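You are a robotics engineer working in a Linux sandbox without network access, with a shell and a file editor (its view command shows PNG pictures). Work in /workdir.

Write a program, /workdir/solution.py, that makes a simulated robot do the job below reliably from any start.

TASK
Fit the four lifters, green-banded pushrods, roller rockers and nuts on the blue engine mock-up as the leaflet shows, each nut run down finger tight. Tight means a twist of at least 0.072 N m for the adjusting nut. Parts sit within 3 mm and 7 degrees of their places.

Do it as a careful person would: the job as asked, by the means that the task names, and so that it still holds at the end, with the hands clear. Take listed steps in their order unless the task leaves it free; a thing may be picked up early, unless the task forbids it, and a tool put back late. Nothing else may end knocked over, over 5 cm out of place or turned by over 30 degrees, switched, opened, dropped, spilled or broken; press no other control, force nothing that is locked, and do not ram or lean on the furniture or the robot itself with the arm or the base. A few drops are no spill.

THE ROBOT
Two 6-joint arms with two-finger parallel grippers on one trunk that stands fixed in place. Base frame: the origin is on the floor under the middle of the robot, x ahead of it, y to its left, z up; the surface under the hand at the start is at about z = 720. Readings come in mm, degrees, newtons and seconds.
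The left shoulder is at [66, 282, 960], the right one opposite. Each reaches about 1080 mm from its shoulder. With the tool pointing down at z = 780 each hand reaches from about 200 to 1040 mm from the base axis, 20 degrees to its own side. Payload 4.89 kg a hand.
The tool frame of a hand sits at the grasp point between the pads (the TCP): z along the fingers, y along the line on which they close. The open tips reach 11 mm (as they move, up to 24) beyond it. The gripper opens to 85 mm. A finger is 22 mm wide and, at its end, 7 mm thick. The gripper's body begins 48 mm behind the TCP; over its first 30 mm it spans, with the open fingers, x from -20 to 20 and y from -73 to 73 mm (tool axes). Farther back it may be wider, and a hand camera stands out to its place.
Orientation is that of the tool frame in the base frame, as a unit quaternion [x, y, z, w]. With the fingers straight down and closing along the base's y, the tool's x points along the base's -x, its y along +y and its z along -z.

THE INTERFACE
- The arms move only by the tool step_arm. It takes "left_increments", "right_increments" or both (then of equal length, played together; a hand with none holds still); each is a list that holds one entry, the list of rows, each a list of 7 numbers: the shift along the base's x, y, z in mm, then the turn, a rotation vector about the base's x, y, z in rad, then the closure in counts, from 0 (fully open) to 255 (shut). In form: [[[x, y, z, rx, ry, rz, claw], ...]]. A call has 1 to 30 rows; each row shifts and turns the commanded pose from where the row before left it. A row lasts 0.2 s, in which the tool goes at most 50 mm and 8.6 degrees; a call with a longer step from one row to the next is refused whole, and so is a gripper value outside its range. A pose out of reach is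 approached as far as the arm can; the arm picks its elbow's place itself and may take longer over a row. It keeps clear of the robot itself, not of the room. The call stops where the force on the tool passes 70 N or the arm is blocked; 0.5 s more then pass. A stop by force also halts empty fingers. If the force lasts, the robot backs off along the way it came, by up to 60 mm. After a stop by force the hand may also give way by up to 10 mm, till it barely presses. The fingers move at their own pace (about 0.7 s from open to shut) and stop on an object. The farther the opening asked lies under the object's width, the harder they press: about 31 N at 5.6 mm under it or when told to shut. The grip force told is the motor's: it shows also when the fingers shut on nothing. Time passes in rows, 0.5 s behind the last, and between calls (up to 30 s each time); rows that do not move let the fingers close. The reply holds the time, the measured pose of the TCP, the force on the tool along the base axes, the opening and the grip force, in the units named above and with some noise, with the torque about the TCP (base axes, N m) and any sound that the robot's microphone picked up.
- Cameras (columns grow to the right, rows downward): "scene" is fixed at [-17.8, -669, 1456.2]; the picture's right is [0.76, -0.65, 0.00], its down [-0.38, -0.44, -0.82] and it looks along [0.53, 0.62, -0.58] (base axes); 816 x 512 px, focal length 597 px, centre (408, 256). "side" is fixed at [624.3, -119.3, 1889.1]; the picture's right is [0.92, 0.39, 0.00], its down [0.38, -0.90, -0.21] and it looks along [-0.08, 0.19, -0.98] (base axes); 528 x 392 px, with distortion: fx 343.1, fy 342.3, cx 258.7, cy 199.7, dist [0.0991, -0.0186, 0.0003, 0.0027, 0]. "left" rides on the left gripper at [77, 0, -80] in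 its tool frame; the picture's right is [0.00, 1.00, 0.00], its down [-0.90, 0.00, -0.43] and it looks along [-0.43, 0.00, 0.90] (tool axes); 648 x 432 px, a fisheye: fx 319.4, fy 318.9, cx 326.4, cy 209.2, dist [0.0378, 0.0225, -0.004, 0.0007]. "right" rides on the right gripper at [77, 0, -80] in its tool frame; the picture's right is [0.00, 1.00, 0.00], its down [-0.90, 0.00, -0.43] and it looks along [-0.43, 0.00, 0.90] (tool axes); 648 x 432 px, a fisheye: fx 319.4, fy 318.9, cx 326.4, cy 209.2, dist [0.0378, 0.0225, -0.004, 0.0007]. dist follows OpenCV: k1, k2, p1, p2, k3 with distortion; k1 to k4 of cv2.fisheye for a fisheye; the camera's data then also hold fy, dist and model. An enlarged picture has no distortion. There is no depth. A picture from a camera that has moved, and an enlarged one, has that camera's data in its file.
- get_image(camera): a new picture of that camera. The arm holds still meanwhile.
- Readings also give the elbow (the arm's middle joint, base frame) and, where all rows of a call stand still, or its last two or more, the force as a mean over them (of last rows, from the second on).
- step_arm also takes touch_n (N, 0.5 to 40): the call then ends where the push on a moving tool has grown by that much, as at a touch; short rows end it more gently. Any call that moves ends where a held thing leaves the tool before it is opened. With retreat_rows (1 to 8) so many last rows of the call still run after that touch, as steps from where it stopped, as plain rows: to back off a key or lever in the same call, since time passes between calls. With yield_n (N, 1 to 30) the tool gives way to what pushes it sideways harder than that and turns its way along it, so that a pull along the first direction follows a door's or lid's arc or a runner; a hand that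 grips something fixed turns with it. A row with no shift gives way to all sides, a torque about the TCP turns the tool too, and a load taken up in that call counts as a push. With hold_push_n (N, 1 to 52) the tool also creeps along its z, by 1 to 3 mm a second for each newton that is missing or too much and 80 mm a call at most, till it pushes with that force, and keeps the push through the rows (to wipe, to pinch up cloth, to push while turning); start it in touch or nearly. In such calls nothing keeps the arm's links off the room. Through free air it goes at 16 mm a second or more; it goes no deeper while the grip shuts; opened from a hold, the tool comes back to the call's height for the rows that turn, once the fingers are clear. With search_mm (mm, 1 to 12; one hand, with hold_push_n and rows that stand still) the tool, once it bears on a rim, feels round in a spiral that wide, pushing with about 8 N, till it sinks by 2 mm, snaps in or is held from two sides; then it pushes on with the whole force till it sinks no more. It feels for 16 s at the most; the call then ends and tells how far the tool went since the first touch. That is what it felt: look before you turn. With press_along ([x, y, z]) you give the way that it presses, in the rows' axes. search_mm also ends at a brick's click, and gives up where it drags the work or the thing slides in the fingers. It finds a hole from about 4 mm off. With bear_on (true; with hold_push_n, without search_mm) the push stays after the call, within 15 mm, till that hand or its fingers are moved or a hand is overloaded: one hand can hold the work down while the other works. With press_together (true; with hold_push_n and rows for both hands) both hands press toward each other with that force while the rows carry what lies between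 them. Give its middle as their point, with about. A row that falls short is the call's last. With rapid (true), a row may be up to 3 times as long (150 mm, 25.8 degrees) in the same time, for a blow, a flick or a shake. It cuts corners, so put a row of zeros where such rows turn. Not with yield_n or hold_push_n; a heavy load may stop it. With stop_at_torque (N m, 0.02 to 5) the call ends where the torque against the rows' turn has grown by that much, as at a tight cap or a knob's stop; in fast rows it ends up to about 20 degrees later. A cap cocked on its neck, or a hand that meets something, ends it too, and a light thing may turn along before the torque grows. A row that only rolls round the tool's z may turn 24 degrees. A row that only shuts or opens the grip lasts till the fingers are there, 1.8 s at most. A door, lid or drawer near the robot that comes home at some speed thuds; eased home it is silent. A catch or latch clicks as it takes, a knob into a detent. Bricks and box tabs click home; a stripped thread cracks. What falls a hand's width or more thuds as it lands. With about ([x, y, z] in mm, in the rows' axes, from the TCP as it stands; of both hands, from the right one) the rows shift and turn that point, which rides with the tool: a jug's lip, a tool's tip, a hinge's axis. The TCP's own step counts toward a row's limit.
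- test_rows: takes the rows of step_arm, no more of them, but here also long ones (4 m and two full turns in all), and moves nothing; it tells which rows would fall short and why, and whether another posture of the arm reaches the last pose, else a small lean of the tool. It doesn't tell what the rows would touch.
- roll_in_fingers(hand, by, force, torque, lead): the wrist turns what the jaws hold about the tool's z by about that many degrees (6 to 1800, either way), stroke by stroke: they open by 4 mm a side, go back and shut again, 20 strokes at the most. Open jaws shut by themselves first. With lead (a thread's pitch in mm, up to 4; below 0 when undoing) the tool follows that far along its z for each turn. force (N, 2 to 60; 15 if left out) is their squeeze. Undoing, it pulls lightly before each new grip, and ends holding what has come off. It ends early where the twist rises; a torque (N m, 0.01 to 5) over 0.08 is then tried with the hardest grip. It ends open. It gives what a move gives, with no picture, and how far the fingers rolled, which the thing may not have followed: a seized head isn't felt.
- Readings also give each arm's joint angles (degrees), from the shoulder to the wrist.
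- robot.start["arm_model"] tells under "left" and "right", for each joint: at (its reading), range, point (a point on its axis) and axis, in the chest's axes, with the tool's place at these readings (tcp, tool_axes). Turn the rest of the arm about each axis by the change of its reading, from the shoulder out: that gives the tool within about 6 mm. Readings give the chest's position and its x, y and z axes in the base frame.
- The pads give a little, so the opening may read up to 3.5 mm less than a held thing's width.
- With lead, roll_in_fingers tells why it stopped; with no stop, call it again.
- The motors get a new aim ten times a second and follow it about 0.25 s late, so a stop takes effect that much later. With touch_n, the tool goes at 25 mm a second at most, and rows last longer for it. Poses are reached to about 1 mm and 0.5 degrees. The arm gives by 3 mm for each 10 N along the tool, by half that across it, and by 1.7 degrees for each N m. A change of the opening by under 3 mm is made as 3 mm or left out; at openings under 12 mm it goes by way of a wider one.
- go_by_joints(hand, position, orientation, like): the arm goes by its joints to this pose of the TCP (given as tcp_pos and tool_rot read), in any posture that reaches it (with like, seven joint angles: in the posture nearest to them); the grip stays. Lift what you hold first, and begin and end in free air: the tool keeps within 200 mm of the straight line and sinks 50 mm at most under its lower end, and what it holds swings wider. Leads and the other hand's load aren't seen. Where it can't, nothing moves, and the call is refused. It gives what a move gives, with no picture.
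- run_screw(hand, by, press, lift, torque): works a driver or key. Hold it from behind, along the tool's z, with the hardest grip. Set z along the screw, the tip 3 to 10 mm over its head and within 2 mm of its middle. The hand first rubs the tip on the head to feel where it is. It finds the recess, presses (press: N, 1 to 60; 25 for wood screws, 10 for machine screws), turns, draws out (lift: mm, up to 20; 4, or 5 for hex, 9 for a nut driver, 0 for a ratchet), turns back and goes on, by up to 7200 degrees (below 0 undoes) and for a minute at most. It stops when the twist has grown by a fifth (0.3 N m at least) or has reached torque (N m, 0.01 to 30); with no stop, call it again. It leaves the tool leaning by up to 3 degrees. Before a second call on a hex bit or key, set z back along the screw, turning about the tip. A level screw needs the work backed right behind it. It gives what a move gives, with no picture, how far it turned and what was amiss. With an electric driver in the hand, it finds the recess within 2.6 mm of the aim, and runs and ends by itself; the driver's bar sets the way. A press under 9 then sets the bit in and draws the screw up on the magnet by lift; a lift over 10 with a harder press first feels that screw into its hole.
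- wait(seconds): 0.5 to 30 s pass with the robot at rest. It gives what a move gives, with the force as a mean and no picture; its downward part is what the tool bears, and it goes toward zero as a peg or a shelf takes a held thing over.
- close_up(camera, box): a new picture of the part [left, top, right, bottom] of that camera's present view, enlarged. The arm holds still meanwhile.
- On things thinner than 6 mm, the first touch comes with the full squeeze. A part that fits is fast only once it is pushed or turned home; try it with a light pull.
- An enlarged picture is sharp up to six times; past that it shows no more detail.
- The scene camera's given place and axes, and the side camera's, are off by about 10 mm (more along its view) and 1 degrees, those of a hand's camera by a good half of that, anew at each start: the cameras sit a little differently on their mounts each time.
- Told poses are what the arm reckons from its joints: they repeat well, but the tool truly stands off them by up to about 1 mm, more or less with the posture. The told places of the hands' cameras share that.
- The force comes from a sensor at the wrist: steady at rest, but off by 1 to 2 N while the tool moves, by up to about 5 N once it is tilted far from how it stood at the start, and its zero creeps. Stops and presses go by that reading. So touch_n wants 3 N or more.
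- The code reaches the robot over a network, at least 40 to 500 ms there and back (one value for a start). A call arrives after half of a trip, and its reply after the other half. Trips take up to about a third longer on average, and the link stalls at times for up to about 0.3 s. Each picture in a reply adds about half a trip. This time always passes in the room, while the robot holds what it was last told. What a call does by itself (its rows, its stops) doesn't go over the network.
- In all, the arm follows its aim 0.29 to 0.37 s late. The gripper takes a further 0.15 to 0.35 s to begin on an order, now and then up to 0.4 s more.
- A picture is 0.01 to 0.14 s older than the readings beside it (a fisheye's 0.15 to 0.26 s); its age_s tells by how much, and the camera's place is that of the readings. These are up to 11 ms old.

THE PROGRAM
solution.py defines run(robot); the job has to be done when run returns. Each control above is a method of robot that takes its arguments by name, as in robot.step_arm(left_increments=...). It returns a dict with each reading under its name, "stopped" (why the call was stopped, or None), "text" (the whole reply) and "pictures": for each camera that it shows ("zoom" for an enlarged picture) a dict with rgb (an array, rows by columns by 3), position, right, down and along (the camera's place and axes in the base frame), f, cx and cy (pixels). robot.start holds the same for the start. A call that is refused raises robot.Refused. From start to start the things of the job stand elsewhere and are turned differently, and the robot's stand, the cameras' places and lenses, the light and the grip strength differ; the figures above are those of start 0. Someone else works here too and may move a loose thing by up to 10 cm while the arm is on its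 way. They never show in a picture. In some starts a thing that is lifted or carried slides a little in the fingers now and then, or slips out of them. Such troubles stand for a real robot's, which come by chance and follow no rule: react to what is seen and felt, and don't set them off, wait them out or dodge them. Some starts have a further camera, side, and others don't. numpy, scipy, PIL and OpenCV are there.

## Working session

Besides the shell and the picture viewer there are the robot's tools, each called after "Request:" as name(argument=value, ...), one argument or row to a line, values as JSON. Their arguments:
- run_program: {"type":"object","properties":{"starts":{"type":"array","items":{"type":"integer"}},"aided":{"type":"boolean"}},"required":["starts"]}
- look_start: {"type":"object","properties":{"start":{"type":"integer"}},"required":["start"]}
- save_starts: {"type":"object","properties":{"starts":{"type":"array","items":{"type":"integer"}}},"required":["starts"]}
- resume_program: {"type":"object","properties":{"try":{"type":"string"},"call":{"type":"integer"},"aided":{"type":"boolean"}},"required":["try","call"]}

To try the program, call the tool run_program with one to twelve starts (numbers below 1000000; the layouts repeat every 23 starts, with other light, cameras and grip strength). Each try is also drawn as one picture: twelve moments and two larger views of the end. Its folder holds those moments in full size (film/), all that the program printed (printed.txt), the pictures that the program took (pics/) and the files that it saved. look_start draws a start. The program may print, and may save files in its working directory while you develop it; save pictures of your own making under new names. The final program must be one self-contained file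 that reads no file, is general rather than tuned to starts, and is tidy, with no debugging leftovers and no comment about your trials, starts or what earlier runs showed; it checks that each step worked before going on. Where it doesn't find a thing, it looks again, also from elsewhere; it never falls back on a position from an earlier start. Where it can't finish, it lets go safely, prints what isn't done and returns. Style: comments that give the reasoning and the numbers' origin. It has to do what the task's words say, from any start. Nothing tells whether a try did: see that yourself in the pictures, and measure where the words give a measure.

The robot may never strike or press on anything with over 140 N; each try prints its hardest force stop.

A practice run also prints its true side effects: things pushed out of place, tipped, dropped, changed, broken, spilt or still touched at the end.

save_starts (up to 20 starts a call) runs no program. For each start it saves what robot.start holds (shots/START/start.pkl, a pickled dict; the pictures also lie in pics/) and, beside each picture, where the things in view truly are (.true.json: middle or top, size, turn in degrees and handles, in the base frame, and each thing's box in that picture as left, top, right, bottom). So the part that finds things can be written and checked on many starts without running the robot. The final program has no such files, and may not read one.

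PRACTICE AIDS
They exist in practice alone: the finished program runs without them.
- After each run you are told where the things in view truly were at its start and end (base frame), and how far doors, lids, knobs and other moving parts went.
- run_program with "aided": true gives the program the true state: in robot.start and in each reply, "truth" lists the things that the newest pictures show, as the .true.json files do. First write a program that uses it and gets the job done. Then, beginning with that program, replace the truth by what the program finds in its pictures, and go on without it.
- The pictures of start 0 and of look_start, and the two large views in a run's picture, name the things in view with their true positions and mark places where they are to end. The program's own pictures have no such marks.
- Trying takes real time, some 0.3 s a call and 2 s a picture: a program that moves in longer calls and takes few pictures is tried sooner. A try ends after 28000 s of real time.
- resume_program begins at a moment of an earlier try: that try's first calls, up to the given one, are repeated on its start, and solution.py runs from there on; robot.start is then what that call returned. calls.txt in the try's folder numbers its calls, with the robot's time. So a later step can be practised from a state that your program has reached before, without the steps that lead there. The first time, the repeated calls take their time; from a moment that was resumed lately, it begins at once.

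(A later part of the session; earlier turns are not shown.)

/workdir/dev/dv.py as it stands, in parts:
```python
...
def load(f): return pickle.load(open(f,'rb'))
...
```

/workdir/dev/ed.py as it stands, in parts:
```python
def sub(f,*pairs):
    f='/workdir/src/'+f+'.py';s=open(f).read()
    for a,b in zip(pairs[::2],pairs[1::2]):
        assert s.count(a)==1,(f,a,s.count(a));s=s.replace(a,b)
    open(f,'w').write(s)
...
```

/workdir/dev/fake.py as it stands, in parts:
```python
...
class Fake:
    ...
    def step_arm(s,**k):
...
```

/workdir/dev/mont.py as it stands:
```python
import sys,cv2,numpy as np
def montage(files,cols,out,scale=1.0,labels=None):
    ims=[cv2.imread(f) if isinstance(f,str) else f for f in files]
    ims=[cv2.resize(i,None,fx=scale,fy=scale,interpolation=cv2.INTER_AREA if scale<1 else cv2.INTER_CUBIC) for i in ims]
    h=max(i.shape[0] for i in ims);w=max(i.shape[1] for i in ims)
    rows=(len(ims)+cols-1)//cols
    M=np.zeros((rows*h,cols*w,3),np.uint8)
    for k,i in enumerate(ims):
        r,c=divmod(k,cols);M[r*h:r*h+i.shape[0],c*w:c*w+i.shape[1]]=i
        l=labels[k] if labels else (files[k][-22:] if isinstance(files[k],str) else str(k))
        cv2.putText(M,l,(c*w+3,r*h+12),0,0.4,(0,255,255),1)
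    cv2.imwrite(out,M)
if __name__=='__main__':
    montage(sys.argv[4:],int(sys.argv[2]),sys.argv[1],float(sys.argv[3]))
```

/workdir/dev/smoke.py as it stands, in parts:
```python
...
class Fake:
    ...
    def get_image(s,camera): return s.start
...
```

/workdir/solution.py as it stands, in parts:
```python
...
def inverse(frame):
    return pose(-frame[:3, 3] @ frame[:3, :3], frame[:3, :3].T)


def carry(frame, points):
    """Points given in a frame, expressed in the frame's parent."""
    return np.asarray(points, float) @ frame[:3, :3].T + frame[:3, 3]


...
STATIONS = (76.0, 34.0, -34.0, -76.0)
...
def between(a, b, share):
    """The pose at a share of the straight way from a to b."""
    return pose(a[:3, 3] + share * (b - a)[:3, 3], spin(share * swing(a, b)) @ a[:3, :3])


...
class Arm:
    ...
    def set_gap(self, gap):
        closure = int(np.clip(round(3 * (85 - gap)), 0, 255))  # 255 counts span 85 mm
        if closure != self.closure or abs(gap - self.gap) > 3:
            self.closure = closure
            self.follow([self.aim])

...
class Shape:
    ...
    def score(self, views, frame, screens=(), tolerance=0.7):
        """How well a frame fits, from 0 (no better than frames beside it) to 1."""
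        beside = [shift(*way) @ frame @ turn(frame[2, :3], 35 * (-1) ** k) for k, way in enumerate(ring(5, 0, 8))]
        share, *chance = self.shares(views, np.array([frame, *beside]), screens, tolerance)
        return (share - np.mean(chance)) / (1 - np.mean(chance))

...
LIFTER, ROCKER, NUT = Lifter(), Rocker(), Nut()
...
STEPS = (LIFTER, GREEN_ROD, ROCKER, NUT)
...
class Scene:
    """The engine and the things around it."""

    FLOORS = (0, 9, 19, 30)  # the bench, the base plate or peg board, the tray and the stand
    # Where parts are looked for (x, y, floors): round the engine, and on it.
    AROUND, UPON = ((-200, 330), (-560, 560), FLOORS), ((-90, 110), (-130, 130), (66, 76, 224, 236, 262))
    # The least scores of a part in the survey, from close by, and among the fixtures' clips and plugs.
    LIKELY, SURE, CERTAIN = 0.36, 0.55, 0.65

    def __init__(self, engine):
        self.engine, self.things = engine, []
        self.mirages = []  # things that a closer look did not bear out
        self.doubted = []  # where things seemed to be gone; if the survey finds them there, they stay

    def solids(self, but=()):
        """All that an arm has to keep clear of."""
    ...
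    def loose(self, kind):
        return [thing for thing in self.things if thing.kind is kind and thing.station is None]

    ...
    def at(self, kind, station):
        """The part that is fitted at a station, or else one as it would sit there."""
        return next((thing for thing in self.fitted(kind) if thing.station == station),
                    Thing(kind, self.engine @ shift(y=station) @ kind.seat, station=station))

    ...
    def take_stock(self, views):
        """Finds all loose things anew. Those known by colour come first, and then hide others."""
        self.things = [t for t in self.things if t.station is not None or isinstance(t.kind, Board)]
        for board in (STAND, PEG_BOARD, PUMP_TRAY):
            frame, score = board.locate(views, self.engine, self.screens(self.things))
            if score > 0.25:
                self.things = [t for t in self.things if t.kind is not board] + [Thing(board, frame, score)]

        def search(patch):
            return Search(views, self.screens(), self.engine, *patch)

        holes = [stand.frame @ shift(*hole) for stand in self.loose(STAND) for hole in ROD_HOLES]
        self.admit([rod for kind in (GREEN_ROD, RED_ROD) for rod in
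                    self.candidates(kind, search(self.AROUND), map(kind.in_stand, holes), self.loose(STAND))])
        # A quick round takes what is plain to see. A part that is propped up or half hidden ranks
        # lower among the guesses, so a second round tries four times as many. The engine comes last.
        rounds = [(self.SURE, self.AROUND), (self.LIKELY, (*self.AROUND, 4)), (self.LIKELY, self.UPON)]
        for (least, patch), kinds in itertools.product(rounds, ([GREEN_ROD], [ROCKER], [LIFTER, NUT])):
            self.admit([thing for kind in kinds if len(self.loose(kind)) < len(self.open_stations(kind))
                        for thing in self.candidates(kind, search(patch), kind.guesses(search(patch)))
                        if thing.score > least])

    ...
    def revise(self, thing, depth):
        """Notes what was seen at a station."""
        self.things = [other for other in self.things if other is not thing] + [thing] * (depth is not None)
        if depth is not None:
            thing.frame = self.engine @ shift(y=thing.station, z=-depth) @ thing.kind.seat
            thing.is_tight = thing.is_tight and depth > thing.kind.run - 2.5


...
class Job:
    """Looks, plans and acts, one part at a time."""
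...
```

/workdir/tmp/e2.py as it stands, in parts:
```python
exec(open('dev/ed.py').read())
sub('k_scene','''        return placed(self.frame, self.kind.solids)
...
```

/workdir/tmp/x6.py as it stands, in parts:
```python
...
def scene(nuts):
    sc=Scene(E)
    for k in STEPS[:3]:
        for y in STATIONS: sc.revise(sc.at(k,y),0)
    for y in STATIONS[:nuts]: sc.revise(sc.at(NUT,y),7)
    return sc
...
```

```bash
cd /workdir && tail -30 runs/044_start701/solution.py; echo ----; tail -25 runs/040_start463/solution.py; grep -n "robot.start" src/*.py; sed -n 40,80p dev/dv.py
```

```text
def run(robot):
    def show(r):
        print(r["stopped"] and r["stopped"][:70], *[r["left_" + k] for k in ("tcp_pos", "ft_force", "finger_gap", "gripper_force")],
              [(t["centre"], t.get("tilt")) for t in r.get("truth", []) if "nut" in t["name"] and abs(t["centre"][1] - 44) < 20])
    show(robot.start)
    print(robot.start["left_tool_rot"])
    show(robot.step_arm(left_increments=[[[0, 0, 2.5, 0, 0, 0, 255]] * 2 + [[0, 0, 0, 0, 0, 0, 255]] * 3]))
    show(robot.step_arm(left_increments=[[[0, 0, -2.5, 0, 0, 0, 255]] * 6], touch_n=4))
    for force in (3, 4.5, 6, 8):
        show(robot.step_arm(left_increments=[[[0, 0, 0, 0, 0, 0, 255]] * 12], hold_push_n=force, press_along=[0, 0, -1]))
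----


def run(robot):
    """Does the job, says how it went, and takes the hands clear."""
    job = Job(robot)
    try:
        job.assemble()
        print("All sixteen parts are fitted, and the nuts are tight.")
    except Trouble as trouble:
        counts = [job.scene.lacking(kind) if job.scene else len(STATIONS) for kind in STEPS]
        print(f"Giving up, as {trouble}. Not done: "
              + ", ".join(f"{count} {kind.name}(s)" for count, kind in zip(counts, STEPS) if count))
    if job.scene:
        for arm in job.arms * 2:  # twice, in case one arm barred the other's way
            with contextlib.suppress(Trouble):
                job.park(arm)


def run(robot):
    arm=Arm(robot,'right');arm.closure=255
    arm.slide(shift(z=-15)@arm.aim)
    try: arm.press_down()
    except Trouble as e: print('T',e)
    print(arm.tool[:3,3],arm.aim[:3,3])
    arm.travel([arm.aim]);print(arm.tool[:3,3],[(k,v) for k,v in arm.reply.items() if 'leant' in k or 'press' in k])
src/c_body.py:5:# The left arm as robot.start["arm_model"] gives it; the right arm is its mirror image.
src/e_arm.py:229:        self.robot, self.side, self.reply = robot, side, robot.start
src/e_arm.py:331:        camera = self.robot.start["pictures"][self.side]
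src/m_job.py:124:        cameras = self.robot.start["pictures"]
def data(n):
    f=sorted(glob.glob(f'runs/*_start{n}/data.pkl'))[0];D=load(f)
    D['views']=[(t,s,mkview(v),p) for t,s,v,p in D['views']]
    if os.path.exists(f'tmp/cal{n}.pkl'): D.update(load(f'tmp/cal{n}.pkl'))
    for t,s,v,p in D['views']: v.frame=v.told@D['mounts'][s]
    return D
def sel(D,tags=('survey','engine'),side=None): return [v for t,s,v,p in D['views'] if t in tags and side in(None,s)]
DBG=[];NS=[1,2,3,4,5,6,7,8,9,10,12,13,15,17,18,20]
def overlay(im,v,shape,F,k=1,blockers=()):
    off,ac,d,m,sh=shape.compare(v,F[None],blockers)
    for p,dd in zip(v.project(F[:3,3]+off[0][sh[0]]),d[0][sh[0]]):
        cv2.circle(im,tuple(np.int32(((p+.5)*k-.5)*16)),16,(0,255,0) if dd<.6 else (0,0,255),-1,cv2.LINE_AA,4)
    return im
def six(F): return np.r_[F[:3,3],np.degrees(Rotation.from_matrix(F[:3,:3]).as_rotvec())]
def bundle(make,p,groups,tols=(1.2,.8,.6,.5,.4,.4),stiff=.3):
    """groups: [views, frame, blockers-fn]; refines parameters p (dict) and the frames."""
    keys=list(p)
    for tol in tols:
        S=make(p);dS=[make(p|{k:p[k]+.01}) for k in keys]
        dP=np.stack([(s.points-S.points)/.01 for s in dS],-1);dR=np.concatenate([(s.radii-S.radii)/.01 for s in dS],-1)
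        A=np.eye(len(keys))*stiff*len(groups);b=np.zeros(len(keys));back=[];sc=[]
        for g in groups:
            V,F,B=g;L=[];J=[];W=[];M=[]
            for v in V:
                off,ac,d,m,sh=[a[0] for a in S.compare(v,F[None],B(F))]
                L.append(np.c_[ac,np.cross(off,ac)][sh]);J.append((np.einsum('ni,nik->nk',ac@F[:3,:3],dP)+dR)[sh]);W.append(np.exp(-(d[sh]/tol)**2/2));M.append(m[sh])
            L,J,W,M=map(np.concatenate,(L,J,W,M));sc.append(W.mean())
            H=np.linalg.inv(L.T@(L*W[:,None])+np.eye(6)*1e-2);C=L.T@(J*W[:,None]);r=L.T@(W*M)
            A+=J.T@(J*W[:,None])-C.T@H@C;b+=J.T@(W*M)-C.T@H@r;back.append((H,C,r))
        x=np.linalg.solve(A,b);p={k:p[k]+dx for k,dx in zip(keys,x)}
        for g,(H,C,r) in zip(groups,back):
            s=H@(r-C@x);g[1]=pose(g[1][:3,3]+s[:3],spin(s[3:])@g[1][:3,:3])
        print(tol,np.mean(sc).round(3),end=' ')
    print({k:round(float(v),2) for k,v in p.items()});return p

View.scale=lambda self,p:self.focal[0]/max((p-self.eye)@self.frame[:3,2],1.)
def sdata(n):
    fs=sorted(glob.glob(f'runs/*_start{n}/survey.pkl'))
    if not fs:
        D=data(n);D['E']=D['T'];return D
    D=load(fs[-1]);D['views']=[(t,s,mkview(v),p) for t,s,v,p in D['views']];return D
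```

```bash
cd /workdir && python - <<'EOF'
import pickle,numpy as np
C=pickle.load(open('tmp/cal701.pkl','rb'))
src=''.join(open(f).read() for f in sorted(__import__('glob').glob('src/*.py')))
probe='''

_C=%r
_run=run
class _R:
    def __init__(s,r):
        s._r=r
        pics={n:r.get_image(camera=n)["pictures"][n] for n in ("left","right")}
        r.step_arm(left_increments=[[[0, 0, 2.5, 0, 0, 0, 255]] * 2 + [[0, 0, 0, 0, 0, 0, 255]] * 3])
        x=r.step_arm(left_increments=[[[0, 0, -2.5, 0, 0, 0, 255]] * 6], touch_n=4)
        print(x["stopped"],x["left_finger_gap"])
        s.start=dict(x,pictures=pics)
    def __getattr__(s,n): return getattr(s._r,n)
def _find(self):
    for arm,(m,e) in zip(self.arms,_C): arm.mount,arm.engine=np.array(m),np.array(e)
    sc=self.scene=Scene(between(self.arms[0].engine,self.arms[1].engine,.5))
    for k in STEPS[:3]:
        for y in STATIONS: sc.revise(sc.at(k,y),0)
    n=sc.at(NUT,STATIONS[0]);sc.revise(n,7);n.is_tight=True
    self.arms[0].closure=255
    self.arms[0].set_gap(self.arms[0].gap+6)
Job.find_engine=_find
_ts=Scene.take_stock
def _stock(s,V):
    _ts(s,V);print("stock",len(s.things),[(carry(inverse(s.engine),t.middle).round().tolist(),round(float(t.score),2)) for t in s.loose(NUT)])
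Scene.take_stock=_stock
_pl=Job.plan
def _plan(j,arm,t):
    m=_pl(j,arm,t);print("plan",arm.side,carry(inverse(j.scene.engine),t.middle).round().tolist(),round(float(t.score),2),m and (m.station,round(m.cost,1)));return m
Job.plan=_plan
def run(robot): _run(_R(robot))
''' % ([[np.array(m).tolist(),np.array(e).tolist()] for m,e in C],)
open('solution.py','w').write(src+probe)
exec(src+probe)
EOF
```

```text
(no output)
```

Request:
resume_program(
  try="042_start701",
  call=847,
  aided=false,
)

```text
start 701: the program ran to its end; ended at 4171 s after 297 calls; force stops 0; side effects: none; picture: runs/045_start701/film.png
truly, at the start (base frame, mm): solid lifter middle [670.0, 397.0, 745.0], turned 129.0 degrees; green-banded pushrod middle [546.0, 439.0, 809.0], turned -89.0 degrees; roller rocker middle [423.0, -264.0, 739.0], turned 97.0 degrees; solid lifter middle [458.0, 281.0, 745.0], turned 51.0 degrees; green-banded pushrod middle [547.0, 343.0, 809.0], turned -89.0 degrees; roller rocker middle [634.0, -254.0, 739.0], turned 120.0 degrees; solid lifter middle [376.0, 181.0, 745.0], turned 178.0 degrees; green-banded pushrod middle [611.0, 440.0, 809.0], turned -89.0 degrees; roller rocker middle [732.0, 87.0, 739.0], turned -150.0 degrees; solid lifter middle [715.0, 201.0, 745.0], turned 76.0 degrees; green-banded pushrod middle [611.0, 392.0, 809.0], turned -89.0 degrees; roller rocker middle [709.0, -88.0, 739.0], turned 99.0 degrees; adjusting nut middle [379.0, 118.0, 728.0], turned 64.0 degrees; adjusting nut middle [425.0, -33.0, 728.0], turned -91.0 degrees; adjusting nut middle [464.0, -36.0, 738.0], turned -153.0 degrees; adjusting nut middle [396.0, -114.0, 737.0], turned -117.0 degrees
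truly, at the end (base frame, mm): solid lifter middle [465.0, 86.0, 791.0], turned -97.0 degrees; green-banded pushrod middle [479.0, 154.0, 894.0], turned -102.0 degrees; roller rocker middle [520.0, 154.0, 981.0], turned 179.0 degrees; solid lifter middle [465.0, 154.0, 791.0], turned 167.0 degrees; green-banded pushrod middle [479.0, 86.0, 894.0], turned -119.0 degrees; roller rocker middle [520.0, 196.0, 981.0], turned 178.0 degrees; solid lifter middle [465.0, 196.0, 791.0], turned 101.0 degrees; green-banded pushrod middle [480.0, 196.0, 894.0], turned -119.0 degrees; roller rocker middle [520.0, 44.0, 981.0], turned 180.0 degrees; solid lifter middle [465.0, 44.0, 791.0], turned 124.0 degrees; green-banded pushrod middle [479.0, 44.0, 894.0], turned -105.0 degrees; roller rocker middle [520.0, 86.0, 981.0], turned 178.0 degrees; adjusting nut middle [518.0, 196.0, 999.0], turned 83.0 degrees; adjusting nut middle [518.0, 86.0, 999.0], turned 98.0 degrees; adjusting nut middle [518.0, 154.0, 999.0], turned 97.0 degrees; adjusting nut middle [518.0, 44.0, 999.0], turned 58.0 degrees
stopped in row 5 (left hand): the force on the tool changed by as much as was asked; the commanded pose now lies on the row's line, as far along as the tool got 16.3
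stock 21 [([-93.0, -153.0, 9.0], 0.78), ([-54.0, -156.0, 19.0], 0.69)]
plan right [-54.0, -156.0, 19.0] 0.91 (None, np.float64(11.0))
plan right [121.0, -359.0, 9.0] 0.95 (34.0, np.float64(10.3))
plan right [-93.0, -153.0, 8.0] 0.91 None
plan left [-93.0, -153.0, 8.0] 0.92 (None, np.float64(23.5))
plan left [199.0, 360.0, 9.0] 0.9 (-34.0, np.float64(11.0))
All sixteen parts are fitted, and the nuts are tight.
```

```bash
cd /workdir && python - <<'EOF'
s=open('solution.py').read()
a='''        pics={n:r.get_image(camera=n)["pictures"][n] for n in ("left","right")}
'''
s=s.replace(a,'').replace('''        s.start=dict(x,pictures=pics)''',a+'''        s.start=dict(x,pictures=pics)
        assert x["left_finger_gap"]<5''')
open('solution.py','w').write(s)
EOF
tail -32 solution.py | head -14 | cut -c1-160
```

```text
_C=[[[[0.9999680616826341, -0.007988262069764761, 0.0002515626770439429, -2.6413545316584366], [0.007989560381426742, 0.9999520036833205, -0.0056707366914988825
_run=run
class _R:
    def __init__(s,r):
        s._r=r
        r.step_arm(left_increments=[[[0, 0, 2.5, 0, 0, 0, 255]] * 2 + [[0, 0, 0, 0, 0, 0, 255]] * 3])
        x=r.step_arm(left_increments=[[[0, 0, -2.5, 0, 0, 0, 255]] * 6], touch_n=4)
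        print(x["stopped"],x["left_finger_gap"])
        pics={n:r.get_image(camera=n)["pictures"][n] for n in ("left","right")}
        s.start=dict(x,pictures=pics)
        assert x["left_finger_gap"]<5
    def __getattr__(s,n): return getattr(s._r,n)
```

Request:
resume_program(
  try="042_start701",
  call=847,
  aided=false,
)

```text
start 701: the program ran to its end; ended at 4464 s after 414 calls; force stops 0; side effects: none; picture: runs/046_start701/film.png
truly, at the start (base frame, mm): solid lifter middle [670.0, 397.0, 745.0], turned 129.0 degrees; green-banded pushrod middle [546.0, 439.0, 809.0], turned -89.0 degrees; roller rocker middle [423.0, -264.0, 739.0], turned 97.0 degrees; solid lifter middle [458.0, 281.0, 745.0], turned 51.0 degrees; green-banded pushrod middle [547.0, 343.0, 809.0], turned -89.0 degrees; roller rocker middle [634.0, -254.0, 739.0], turned 120.0 degrees; solid lifter middle [376.0, 181.0, 745.0], turned 178.0 degrees; green-banded pushrod middle [611.0, 440.0, 809.0], turned -89.0 degrees; roller rocker middle [732.0, 87.0, 739.0], turned -150.0 degrees; solid lifter middle [715.0, 201.0, 745.0], turned 76.0 degrees; green-banded pushrod middle [611.0, 392.0, 809.0], turned -89.0 degrees; roller rocker middle [709.0, -88.0, 739.0], turned 99.0 degrees; adjusting nut middle [379.0, 118.0, 728.0], turned 64.0 degrees; adjusting nut middle [425.0, -33.0, 728.0], turned -91.0 degrees; adjusting nut middle [464.0, -36.0, 738.0], turned -153.0 degrees; adjusting nut middle [396.0, -114.0, 737.0], turned -117.0 degrees
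truly, at the end (base frame, mm): solid lifter middle [465.0, 86.0, 791.0], turned -97.0 degrees; green-banded pushrod middle [479.0, 154.0, 894.0], turned -101.0 degrees; roller rocker middle [520.0, 154.0, 981.0], turned 179.0 degrees; solid lifter middle [465.0, 154.0, 791.0], turned 167.0 degrees; green-banded pushrod middle [479.0, 86.0, 894.0], turned -119.0 degrees; roller rocker middle [520.0, 196.0, 981.0], turned 178.0 degrees; solid lifter middle [465.0, 196.0, 791.0], turned 101.0 degrees; green-banded pushrod middle [480.0, 196.0, 894.0], turned -119.0 degrees; roller rocker middle [520.0, 44.0, 981.0], turned 180.0 degrees; solid lifter middle [465.0, 44.0, 791.0], turned 124.0 degrees; green-banded pushrod middle [479.0, 44.0, 894.0], turned -105.0 degrees; roller rocker middle [520.0, 86.0, 981.0], turned 178.0 degrees; adjusting nut middle [518.0, 196.0, 999.0], turned 83.0 degrees; adjusting nut middle [518.0, 44.0, 999.0], turned -103.0 degrees; adjusting nut middle [518.0, 154.0, 999.0], turned 96.0 degrees; adjusting nut middle [518.0, 86.0, 999.0], turned 32.0 degrees
stopped in row 5 (left hand): the force on the tool changed by as much as was asked; the commanded pose now lies on the row's line, as far along as the tool got 0.0
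stock 21 [([-93.0, -153.0, 10.0], 0.74), ([-54.0, -156.0, 19.0], 0.69), ([-94.0, -151.0, 27.0], 0.42)]
Trying again, as no nut is where one was seen.
stock 21 [([-93.0, -153.0, 9.0], 0.8), ([-54.0, -156.0, 19.0], 0.74), ([114.0, 123.0, 13.0], 0.5)]
plan right [-55.0, -157.0, 20.0] 0.9 (None, np.float64(10.9))
plan right [121.0, -360.0, 9.0] 0.9 (34.0, np.float64(10.3))
Trying again, as no nut is where one was seen.
stock 21 [([-93.0, -153.0, 9.0], 0.78), ([11.0, -81.0, 288.0], 0.75)]
plan right [11.0, -82.0, 289.0] 0.82 (-34.0, np.float64(6.4))
plan right [-93.0, -153.0, 9.0] 0.93 (None, np.float64(22.1))
plan right [121.0, -359.0, 9.0] 0.95 (-76.0, np.float64(12.3))
All sixteen parts are fitted, and the nuts are tight.
```

```bash
cd /workdir && cp keep/solution_041.py solution.py && python - <<'EOF'
exec(open('dev/ed.py').read())
sub('k_scene','''        # A quick round takes what is plain to see. A part that is propped up or half hidden ranks
        # lower among the guesses, so a second round tries four times as many. The engine comes last.
        rounds = [(self.SURE, self.AROUND), (self.LIKELY, (*self.AROUND, 4)), (self.LIKELY, self.UPON)]
''','''        # Quick rounds take what is plain to see. A part that is propped up or half hidden ranks lower
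        # among the guesses, so a later round tries four times as many, and settles for a lower score.
        rounds = [(self.SURE, self.AROUND), (self.CERTAIN, self.UPON),
                  (self.LIKELY, (*self.AROUND, 4)), (self.LIKELY, self.UPON)]
''','''    # The least scores of a part in the survey, from close by, and among the fixtures' clips and plugs.
''','''    # The least scores of a part in the survey, from close by, and among clips, plugs and bolts.
''')
EOF
cat src/a_geometry.py src/b_view.py src/c_body.py src/d_scene.py
```

```text
"""Assemble the valve train of the blue engine mock-up.

The leaflet's order is kept: four lifters into the bores (cup up), four green-banded pushrods
into the lifters and guide forks, four rockers onto the studs (roller on the valve), and four
nuts (hex up), run down finger tight.

The hand cameras locate the engine and are calibrated on it. Each part is found in a
survey, measured from close by, and gripped in a way that a clearance model allows both where it
lies and where it goes. A part without such a grip is first set down better. Every step is
checked by feel or in a picture, and is done again where it failed.

Units are mm, degrees and newtons. A pose is a 4 x 4 matrix; sizes come from measuring the
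things in calibrated pictures unless a comment says otherwise. A "cost" or "mark" only ranks
options: its weights make unlike drawbacks comparable and have no meaning beyond that.
"""
import contextlib
import functools
import itertools
from collections import namedtuple

import cv2
import numpy as np
from scipy import ndimage
from scipy.optimize import least_squares
from scipy.spatial.transform import Rotation

X, Y, Z = np.eye(3)
RANDOM = np.random.default_rng(0)
BENCH_Z = 720.0  # the bench's top, from the robot's description; calibrating refines it


class Trouble(Exception):
    """A step did not go as planned; the caller decides how to go on."""


# ---------------------------------------------------------------------------------- geometry

def norm(v):
    return np.sqrt(np.einsum("...i,...i", v, v))


def unit(v):
    v = np.asarray(v, float)
    return v / np.maximum(norm(v), 1e-12)[..., None]


def pose(position=(0, 0, 0), axes=np.eye(3)):
    result = np.eye(4)
    result[:3, :3], result[:3, 3] = axes, position
    return result


def shift(x=0.0, y=0.0, z=0.0):
    return pose((x, y, z))


def spin(rotation_vector):
    return cv2.Rodrigues(np.asarray(rotation_vector, float))[0]


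def turn(axis, degrees):
    return pose(axes=spin(np.radians(degrees) * axis))


def inverse(frame):
    return pose(-frame[:3, 3] @ frame[:3, :3], frame[:3, :3].T)


def carry(frame, points):
    """Points given in a frame, expressed in the frame's parent."""
    return np.asarray(points, float) @ frame[:3, :3].T + frame[:3, 3]


def angle(a, b):
    return np.degrees(np.arccos(np.clip(unit(a) @ unit(b), -1, 1)))


def turned(a, b):
    """The angle between the orientations of two poses."""
    return np.degrees(np.arccos(np.clip((np.sum(a[:3, :3] * b[:3, :3]) - 1) / 2, -1, 1)))


def swing(a, b):
    """The rotation vector that turns one pose's axes into another's."""
    return Rotation.from_matrix(b[:3, :3] @ a[:3, :3].T).as_rotvec()


def heading(frame):
    return np.degrees(np.arctan2(frame[1, 0], frame[0, 0]))


def aimed(position, z_axis, x_hint):
    """A pose with the given z axis, and its x axis as near to the hint as that allows."""
    z = unit(z_axis)
    y = unit(np.cross(z, x_hint))
    return pose(position, np.column_stack([np.cross(y, z), y, z]))


def ring(radius, z=0.0, count=24):
    a = np.arange(count) * 2 * np.pi / count
    return np.column_stack([radius * np.cos(a), radius * np.sin(a), np.full(count, float(z))])


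def lattice(*axes):
    return np.stack(np.meshgrid(*axes, indexing="ij"), -1).reshape(-1, len(axes)).astype(float)


class Solid:
    """A box, or a cylinder along its z axis, that blocks the way and the view."""

    def __init__(self, frame, half, is_round=False):
        self.frame, self.half, self.is_round = frame, np.asarray(half, float), is_round

    def moved(self, frame):
        return Solid(frame @ self.frame, self.half, self.is_round)

    def grown(self, by):
        return Solid(self.frame, np.maximum(self.half + by, 0.1), self.is_round)

    def local(self, points):
        return (points - self.frame[:3, 3]) @ self.frame[:3, :3]

    def surface(self, spacing):
        """Points all over the surface, about that far apart."""
        steps = [np.linspace(-1, 1, int(np.ceil(2 * half / spacing)) + 1) for half in self.half]
        points = lattice(*steps)
        points = points[np.abs(points).max(1) == 1]
        if self.is_round:
            points[:, :2] = unit(points[:, :2]) * np.abs(points[:, :2]).max(1, keepdims=True)
        return carry(self.frame, points * self.half)

    def hides(self, eye, points):
        """Whether the lines of sight from the eye to the points cross the solid."""
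        start, half = self.local(eye)[:, None], self.half[:, None]
        step = self.frame[:3, :3].T @ (points - eye).T + 1e-9
        a, b = (-half - start) / step, (half - start) / step
        enter, leave = np.minimum(a, b).max(0), np.maximum(a, b).min(0)
        if self.is_round:
            square = step[0] ** 2 + step[1] ** 2
            middle = -(step[0] * start[0] + step[1] * start[1]) / square
            reach = middle ** 2 - (start[0] ** 2 + start[1] ** 2 - half[0] ** 2) / square
            reach = np.sign(reach) * np.sqrt(np.abs(reach))
            enter, leave = np.maximum(enter, middle - reach), np.minimum(leave, middle + reach)
        return (enter < leave) & (enter < 1) & (leave > 0)

    def corners(self):
        x, y, z = self.half
        if self.is_round:
            return carry(self.frame, np.vstack([ring(x, -z, 16), ring(x, z, 16)]))
        return carry(self.frame, lattice([-x, x], [-y, y], [-z, z]))


def box(xs, ys, zs):
    spans = np.array([xs, ys, zs], float)
    return Solid(pose(spans.mean(1)), np.ptp(spans, axis=1) / 2)


def post(x, y, radius, zs):
    return Solid(shift(x, y, np.mean(zs)), (radius, radius, np.ptp(zs) / 2), True)


def placed(frame, solids):
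    return [solid.moved(frame) for solid in solids]


def hidden(eye, points, solids):
    """Which points the solids hide from an eye. Only sights that pass near a solid are traced."""
    result = np.zeros(len(points), bool)
    if len(points) and len(solids):
        places = np.array([solid.frame[:3, 3] for solid in solids]) - eye
        tangents = norm(places) ** 2 - norm(np.array([solid.half for solid in solids])) ** 2
        near = (places @ unit(points - eye).T) ** 2 > tangents[:, None]
        for i in np.flatnonzero(near.any(1)):
            traced = np.flatnonzero(near[i] & ~result)
            result[traced] = solids[i].hides(eye, points[traced])
    return result


# ---------------------------------------------------------------------------------- pictures

class View:
    """A picture with its camera. `mount` corrects the told camera pose, in the camera's axes."""

    def __init__(self, picture, mount=np.eye(4)):
        self.rgb = np.ascontiguousarray(picture["rgb"])
        u, _, vt = np.linalg.svd(np.column_stack([picture[k] for k in ("right", "down", "along")]))
        self.told = pose(picture["position"], u @ vt)
        self.frame = self.told @ mount
        self.focal = np.array([picture["f"], picture.get("fy", picture["f"])], float)
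        # The told centre counts from the first pixel's edge, arrays count from its middle.
        self.centre = np.array([picture["cx"], picture["cy"]], float) - 0.5
        self.model, self.dist = picture.get("model"), picture.get("dist")
        self.size = np.array(self.rgb.shape[1::-1])
        self.fingers = []  # solids of the hand that took the picture
        self.cache = {}

    @property
    def eye(self):
        return self.frame[:3, 3]

    def project(self, points):
        """The pixels of points in the base frame, by OpenCV's radial lens models."""
        q = (points - self.eye) @ self.frame[:3, :3]
        xy = q[..., :2] / np.maximum(q[..., 2:], 1.0)
        if self.model:
            r, k = norm(xy)[..., None] + 1e-9, self.dist
            if self.model == "fisheye":
                t = np.arctan(r)
                xy = xy * t * np.polyval([k[3], k[2], k[1], k[0], 1], t * t) / r
            else:
                xy = xy * np.polyval([k[4], k[1], k[0], 1], np.minimum(r * r, 1.5))
        return xy * self.focal + self.centre

    def sights(self, pixels):
        """Lines of sight of an enlarged (undistorted) picture, in the camera's axes."""
        xy = (np.asarray(pixels, float) - self.centre) / self.focal
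        return unit(np.concatenate([xy, np.ones_like(xy[..., :1])], -1))

    def within(self, pixels):
        return np.all((pixels >= 2) & (pixels <= self.size - 3), -1)

    def shows(self, points, screens):
        """The indices of the points that are in the picture and not hidden."""
        seen = np.flatnonzero(self.within(self.project(points)))
        return seen[~hidden(self.eye, points[seen], [*screens, *self.fingers])]

    def colours(self, points):
        u, v = np.rint(self.project(points)).astype(int).T
        return np.float32(cv2.blur(self.rgb, (3, 3))[v, u])


def summit(before, at, after):
    """Where the parabola through three evenly spaced values peaks, counted from the middle one."""
    return np.clip((after - before) / np.maximum(2 * (2 * at - before - after), 1e-9), -1, 1)


# ------------------------------------------------------------------------- the robot's own shape

# The left arm as robot.start["arm_model"] gives it; the right arm is its mirror image.
ARM_BASE = np.array([60.0, 420.0, 960.0])
UPPER_ARM, FOREARM, WRIST_OFFSET, WRIST_LINK, HAND_LENGTH = 425.0, 392.0, 134.0, 100.0, 242.0
# The joints' ranges less a reserve. The elbow keeps off the stretched posture and off 158
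# degrees, where the links meet; the fifth joint keeps off the wrist's singular postures.
JOINT_LOW = np.array([-160, -88, 14, -55, 22, -173])
JOINT_HIGH = np.array([160, 105, 154, 262, 158, 173])
DOWN = pose(axes=np.diag([-1.0, 1.0, -1.0]))  # the fingers point down and close along y
HAND_CAMERA = aimed((77, 0, -80), (-0.43, 0, 0.903), Y)  # in the tool frame, as the description has it
TRUNK = [box((-100, 205), (-560, 560), (0, 800))]  # the robot's own stand, with room to spare


def mirrored(side, frame):
    flip = np.diag([1, 1 if side == "left" else -1, 1, 1])
    return flip @ frame @ flip


def posture(side, tool, reserve=0.0):
    """The six joint angles for a tool pose, with the elbow up; None where it is out of reach."""
    tool = mirrored(side, tool)
    wrist = tool[:3, 3] - HAND_LENGTH * tool[:3, 2] - ARM_BASE
    radius = np.hypot(wrist[0], wrist[1])
    if radius < WRIST_OFFSET + 25:  # this near its axis, the first joint would have to whip round
        return None
    slew = np.arctan2(wrist[1], wrist[0]) + np.arcsin(WRIST_OFFSET / radius)
    axes = spin(-slew * Z) @ tool[:3, :3] @ DOWN[:3, :3]
    pitch, roll = np.arctan2(axes[0, 2], axes[2, 2]), np.arctan2(axes[1, 0], axes[1, 1])
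    out = np.sqrt(radius ** 2 - WRIST_OFFSET ** 2) - WRIST_LINK * np.cos(pitch)
    up = wrist[2] + WRIST_LINK * np.sin(pitch)
    bend = (out ** 2 + up ** 2 - UPPER_ARM ** 2 - FOREARM ** 2) / (2 * UPPER_ARM * FOREARM)
    elbow = np.arccos(np.clip(bend, -1, 1))
    shoulder = np.arctan2(out, up) - np.arctan2(FOREARM * np.sin(elbow), UPPER_ARM + FOREARM * bend)
    angles = np.degrees([-slew, shoulder, elbow, shoulder + elbow - pitch,
                         np.arccos(np.clip(axes[1, 2], -1, 1)), roll])
    return angles if np.all((angles > JOINT_LOW + reserve) & (angles < JOINT_HIGH - reserve)) else None


def link_frames(side, angles):
    """The frames of the shoulder, the elbow, the first two wrist joints and the tool."""
    shoulder = pose(ARM_BASE) @ turn(Z, -angles[0]) @ turn(Y, angles[1])
    elbow = shoulder @ shift(z=UPPER_ARM) @ turn(Y, angles[2])
    first = elbow @ shift(z=FOREARM) @ turn(Y, -angles[3])
    second = first @ shift(WRIST_LINK, -WRIST_OFFSET) @ turn(X, angles[4] - 90)
    tool = second @ turn(Z, angles[5]) @ DOWN @ shift(z=HAND_LENGTH)
    return [mirrored(side, frame) for frame in (shoulder, elbow, first, second, tool)]


def links(side, angles):
    """The arm as capsules: (one end, other end, radius).

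    The forearm's housing reaches 69 mm past the wrist's axis. It gets 8 mm more, as it sinks on by
    that much while a part is pressed home.
    """
    shoulder, elbow, first, second, _ = link_frames(side, angles)
    inward = -1 if side == "left" else 1
    spans = [(shoulder, (0, 138, 0), (0, 138, UPPER_ARM), 62),
             (elbow, (0, 138, 0), (0, 0, 0), 62),
             (elbow, (0, 7, 0), (0, 7, FOREARM + 18), 59),
             (first, (0, -10, 0), (0, WRIST_OFFSET, 0), 50),
             (first, (-15, WRIST_OFFSET, 0), (WRIST_LINK, WRIST_OFFSET, 0), 45),
             (second, (0, 0, 20), (0, 0, -30), 40)]
    return [(*carry(frame, np.array([a, b]) * (1, inward, 1)), radius)
            for frame, a, b, radius in spans]


def fingertip(gap):
    """How far the tips reach beyond the TCP: the fingers swing on links 57 mm long."""
    return np.sqrt(57.15 ** 2 - (gap / 2 - 5.2) ** 2) - 32.5


def bar(a, b, half_width, half_thickness, across=X):
    a, b = np.asarray(a, float), np.asarray(b, float)
    return Solid(aimed((a + b) / 2, b - a, across), (half_width, half_thickness, norm(b - a) / 2))


def hand_solids(gap):
    """The gripper at an opening, in the tool frame; the first four solids are the fingers' ends.

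    Each finger is a pad on a four-bar linkage. Behind them come the body, the wrist, a plug, and
    the camera on its bracket.
    """
    tip, pad = fingertip(gap), gap / 2
    crank = 0.58 - np.arcsin((pad - 5.2) / 57.15)
    inner, outer = np.array([0, pad + 7.5, tip - 44.5]), np.array([0, pad + 25.5, tip - 51])
    knuckle = np.array([0, 30.6 + 31.7 * np.cos(crank), -83.5 + 31.7 * np.sin(crank)])
    finger = [box((-11, 11), (pad, pad + 7), (tip - 38, tip)),
              box((-8, 8), (pad + 6, pad + 12.5), (tip - 40, tip - 7)),
              bar(inner, outer, 13.5, 6.5), bar((0, 13.2, -77.5), inner + 5 * Z, 19.5, 6),
              bar(outer, knuckle, 13.5, 7), bar((0, 30.6, -83.5), knuckle, 6, 9),
              *[Solid(pose(pin) @ turn(Y, 90), (7, 7, 13.5), True) for pin in (outer, knuckle)]]
    return [solid.moved(turn(Z, side)) for solid in finger for side in (0, 180)] + [
        box((-19.5, 19.5), (-24, 24), (-66, -48)), box((-19.5, 19.5), (-40, 40), (-104, -66)),
        post(0, 0, 41, (-150, -104)), post(0, 0, 41, (-200, -150)),
        box((-53, -30), (-18, 18), (-121, -85)), bar((36, 0, -123), (72, 0, -104), 8, 6, Y),
        box((-16, 16), (-5, 18), (-31, -8)).moved(HAND_CAMERA)]


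# ---------------------------------------------------------------------------------- the bench

# The engine's frame lies on the bench under the middle of the row of studs; x runs from the
# lifter bores to the valves. Each station has a bore, a guide fork, a stud and a valve.
STATIONS = (76.0, 34.0, -34.0, -76.0)
BORE_X, BORE_TOP, VALVE_X, STUD_TOP = -53.0, 76.0, 31.0, 276.0
BLUE_BLOCK = [box((-80, -20), (-120, 120), (8, 66)), box((-23, 111), (-119, 119), (8, 150))]
HEAD = box((-22, 100), (-120, 120), (150, 224))
# The plate, like the boards, is continued into the bench, so that it tells how deep a part is sunk in.
BASE_PLATE = box((-93, 122.5), (-145, 145), (-30, 8))
CAMSHAFT = Solid(shift(BORE_X, 0, 31) @ turn(X, 90), (15, 15, 133), True)
ENGINE = [BASE_PLATE, HEAD, CAMSHAFT, *BLUE_BLOCK, box((88, 100), (-120, 120), (224, 234))]
ENGINE += [box((-22, 100), (y - 6, y + 6), (224, 234)) for y in (-114, 114)]
ENGINE += [post(x, y, 7.5, (8, 14)) for x in (-82, 112) for y in (-134, 134)]
ENGINE += [box((-38, 10), (y - 33, y + 33), (222, 226)) for y in (-55, 55)]
ENGINE += [solid for y in STATIONS for solid in (post(BORE_X, y, 19, (60, BORE_TOP)),
                                                 post(0, y, 9, (225, 236)),
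                                                 post(0, y, 5.3, (236, STUD_TOP)),
                                                 post(VALVE_X, y, 15, (215, 261)),
                                                 post(VALVE_X, y, 4, (261, 266)))]
BENCH = box((-172, 530), (-1500, 1500), (-60, 0))


def leaflet(x, ys, z, length):
    """A leaflet that leans back by 27 degrees, with the stand behind it."""
    return box((0, 120), ys, (0, length)).moved(shift(x, 0, z) @ turn(Y, 27))


# What is fixed to the bench like the engine: the wall, the shelf with its sides, three leaflets,
# the oil pump on the right and the ignition tester with its leads on the left.
FIXTURES = [box((500, 900), (-1500, 1500), (0, 1500)),
            box((240, 500), (-231, 231), (168, 187)), leaflet(252, (-205, 205), 187, 305),
            box((249, 500), (-222, -203), (0, 170)), box((249, 500), (203, 222), (0, 170)),
            leaflet(238, (-950, -428), 0, 370), leaflet(245, (505, 1500), 0, 370),
            box((-20, 150), (-950, -595), (0, 130)), box((-172, 250), (-1500, -595), (0, 60)),
            box((0, 140), (448, 700), (0, 80)), box((-150, 0), (425, 700), (0, 25)),
            box((-140, 200), (650, 1500), (0, 250))]
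```

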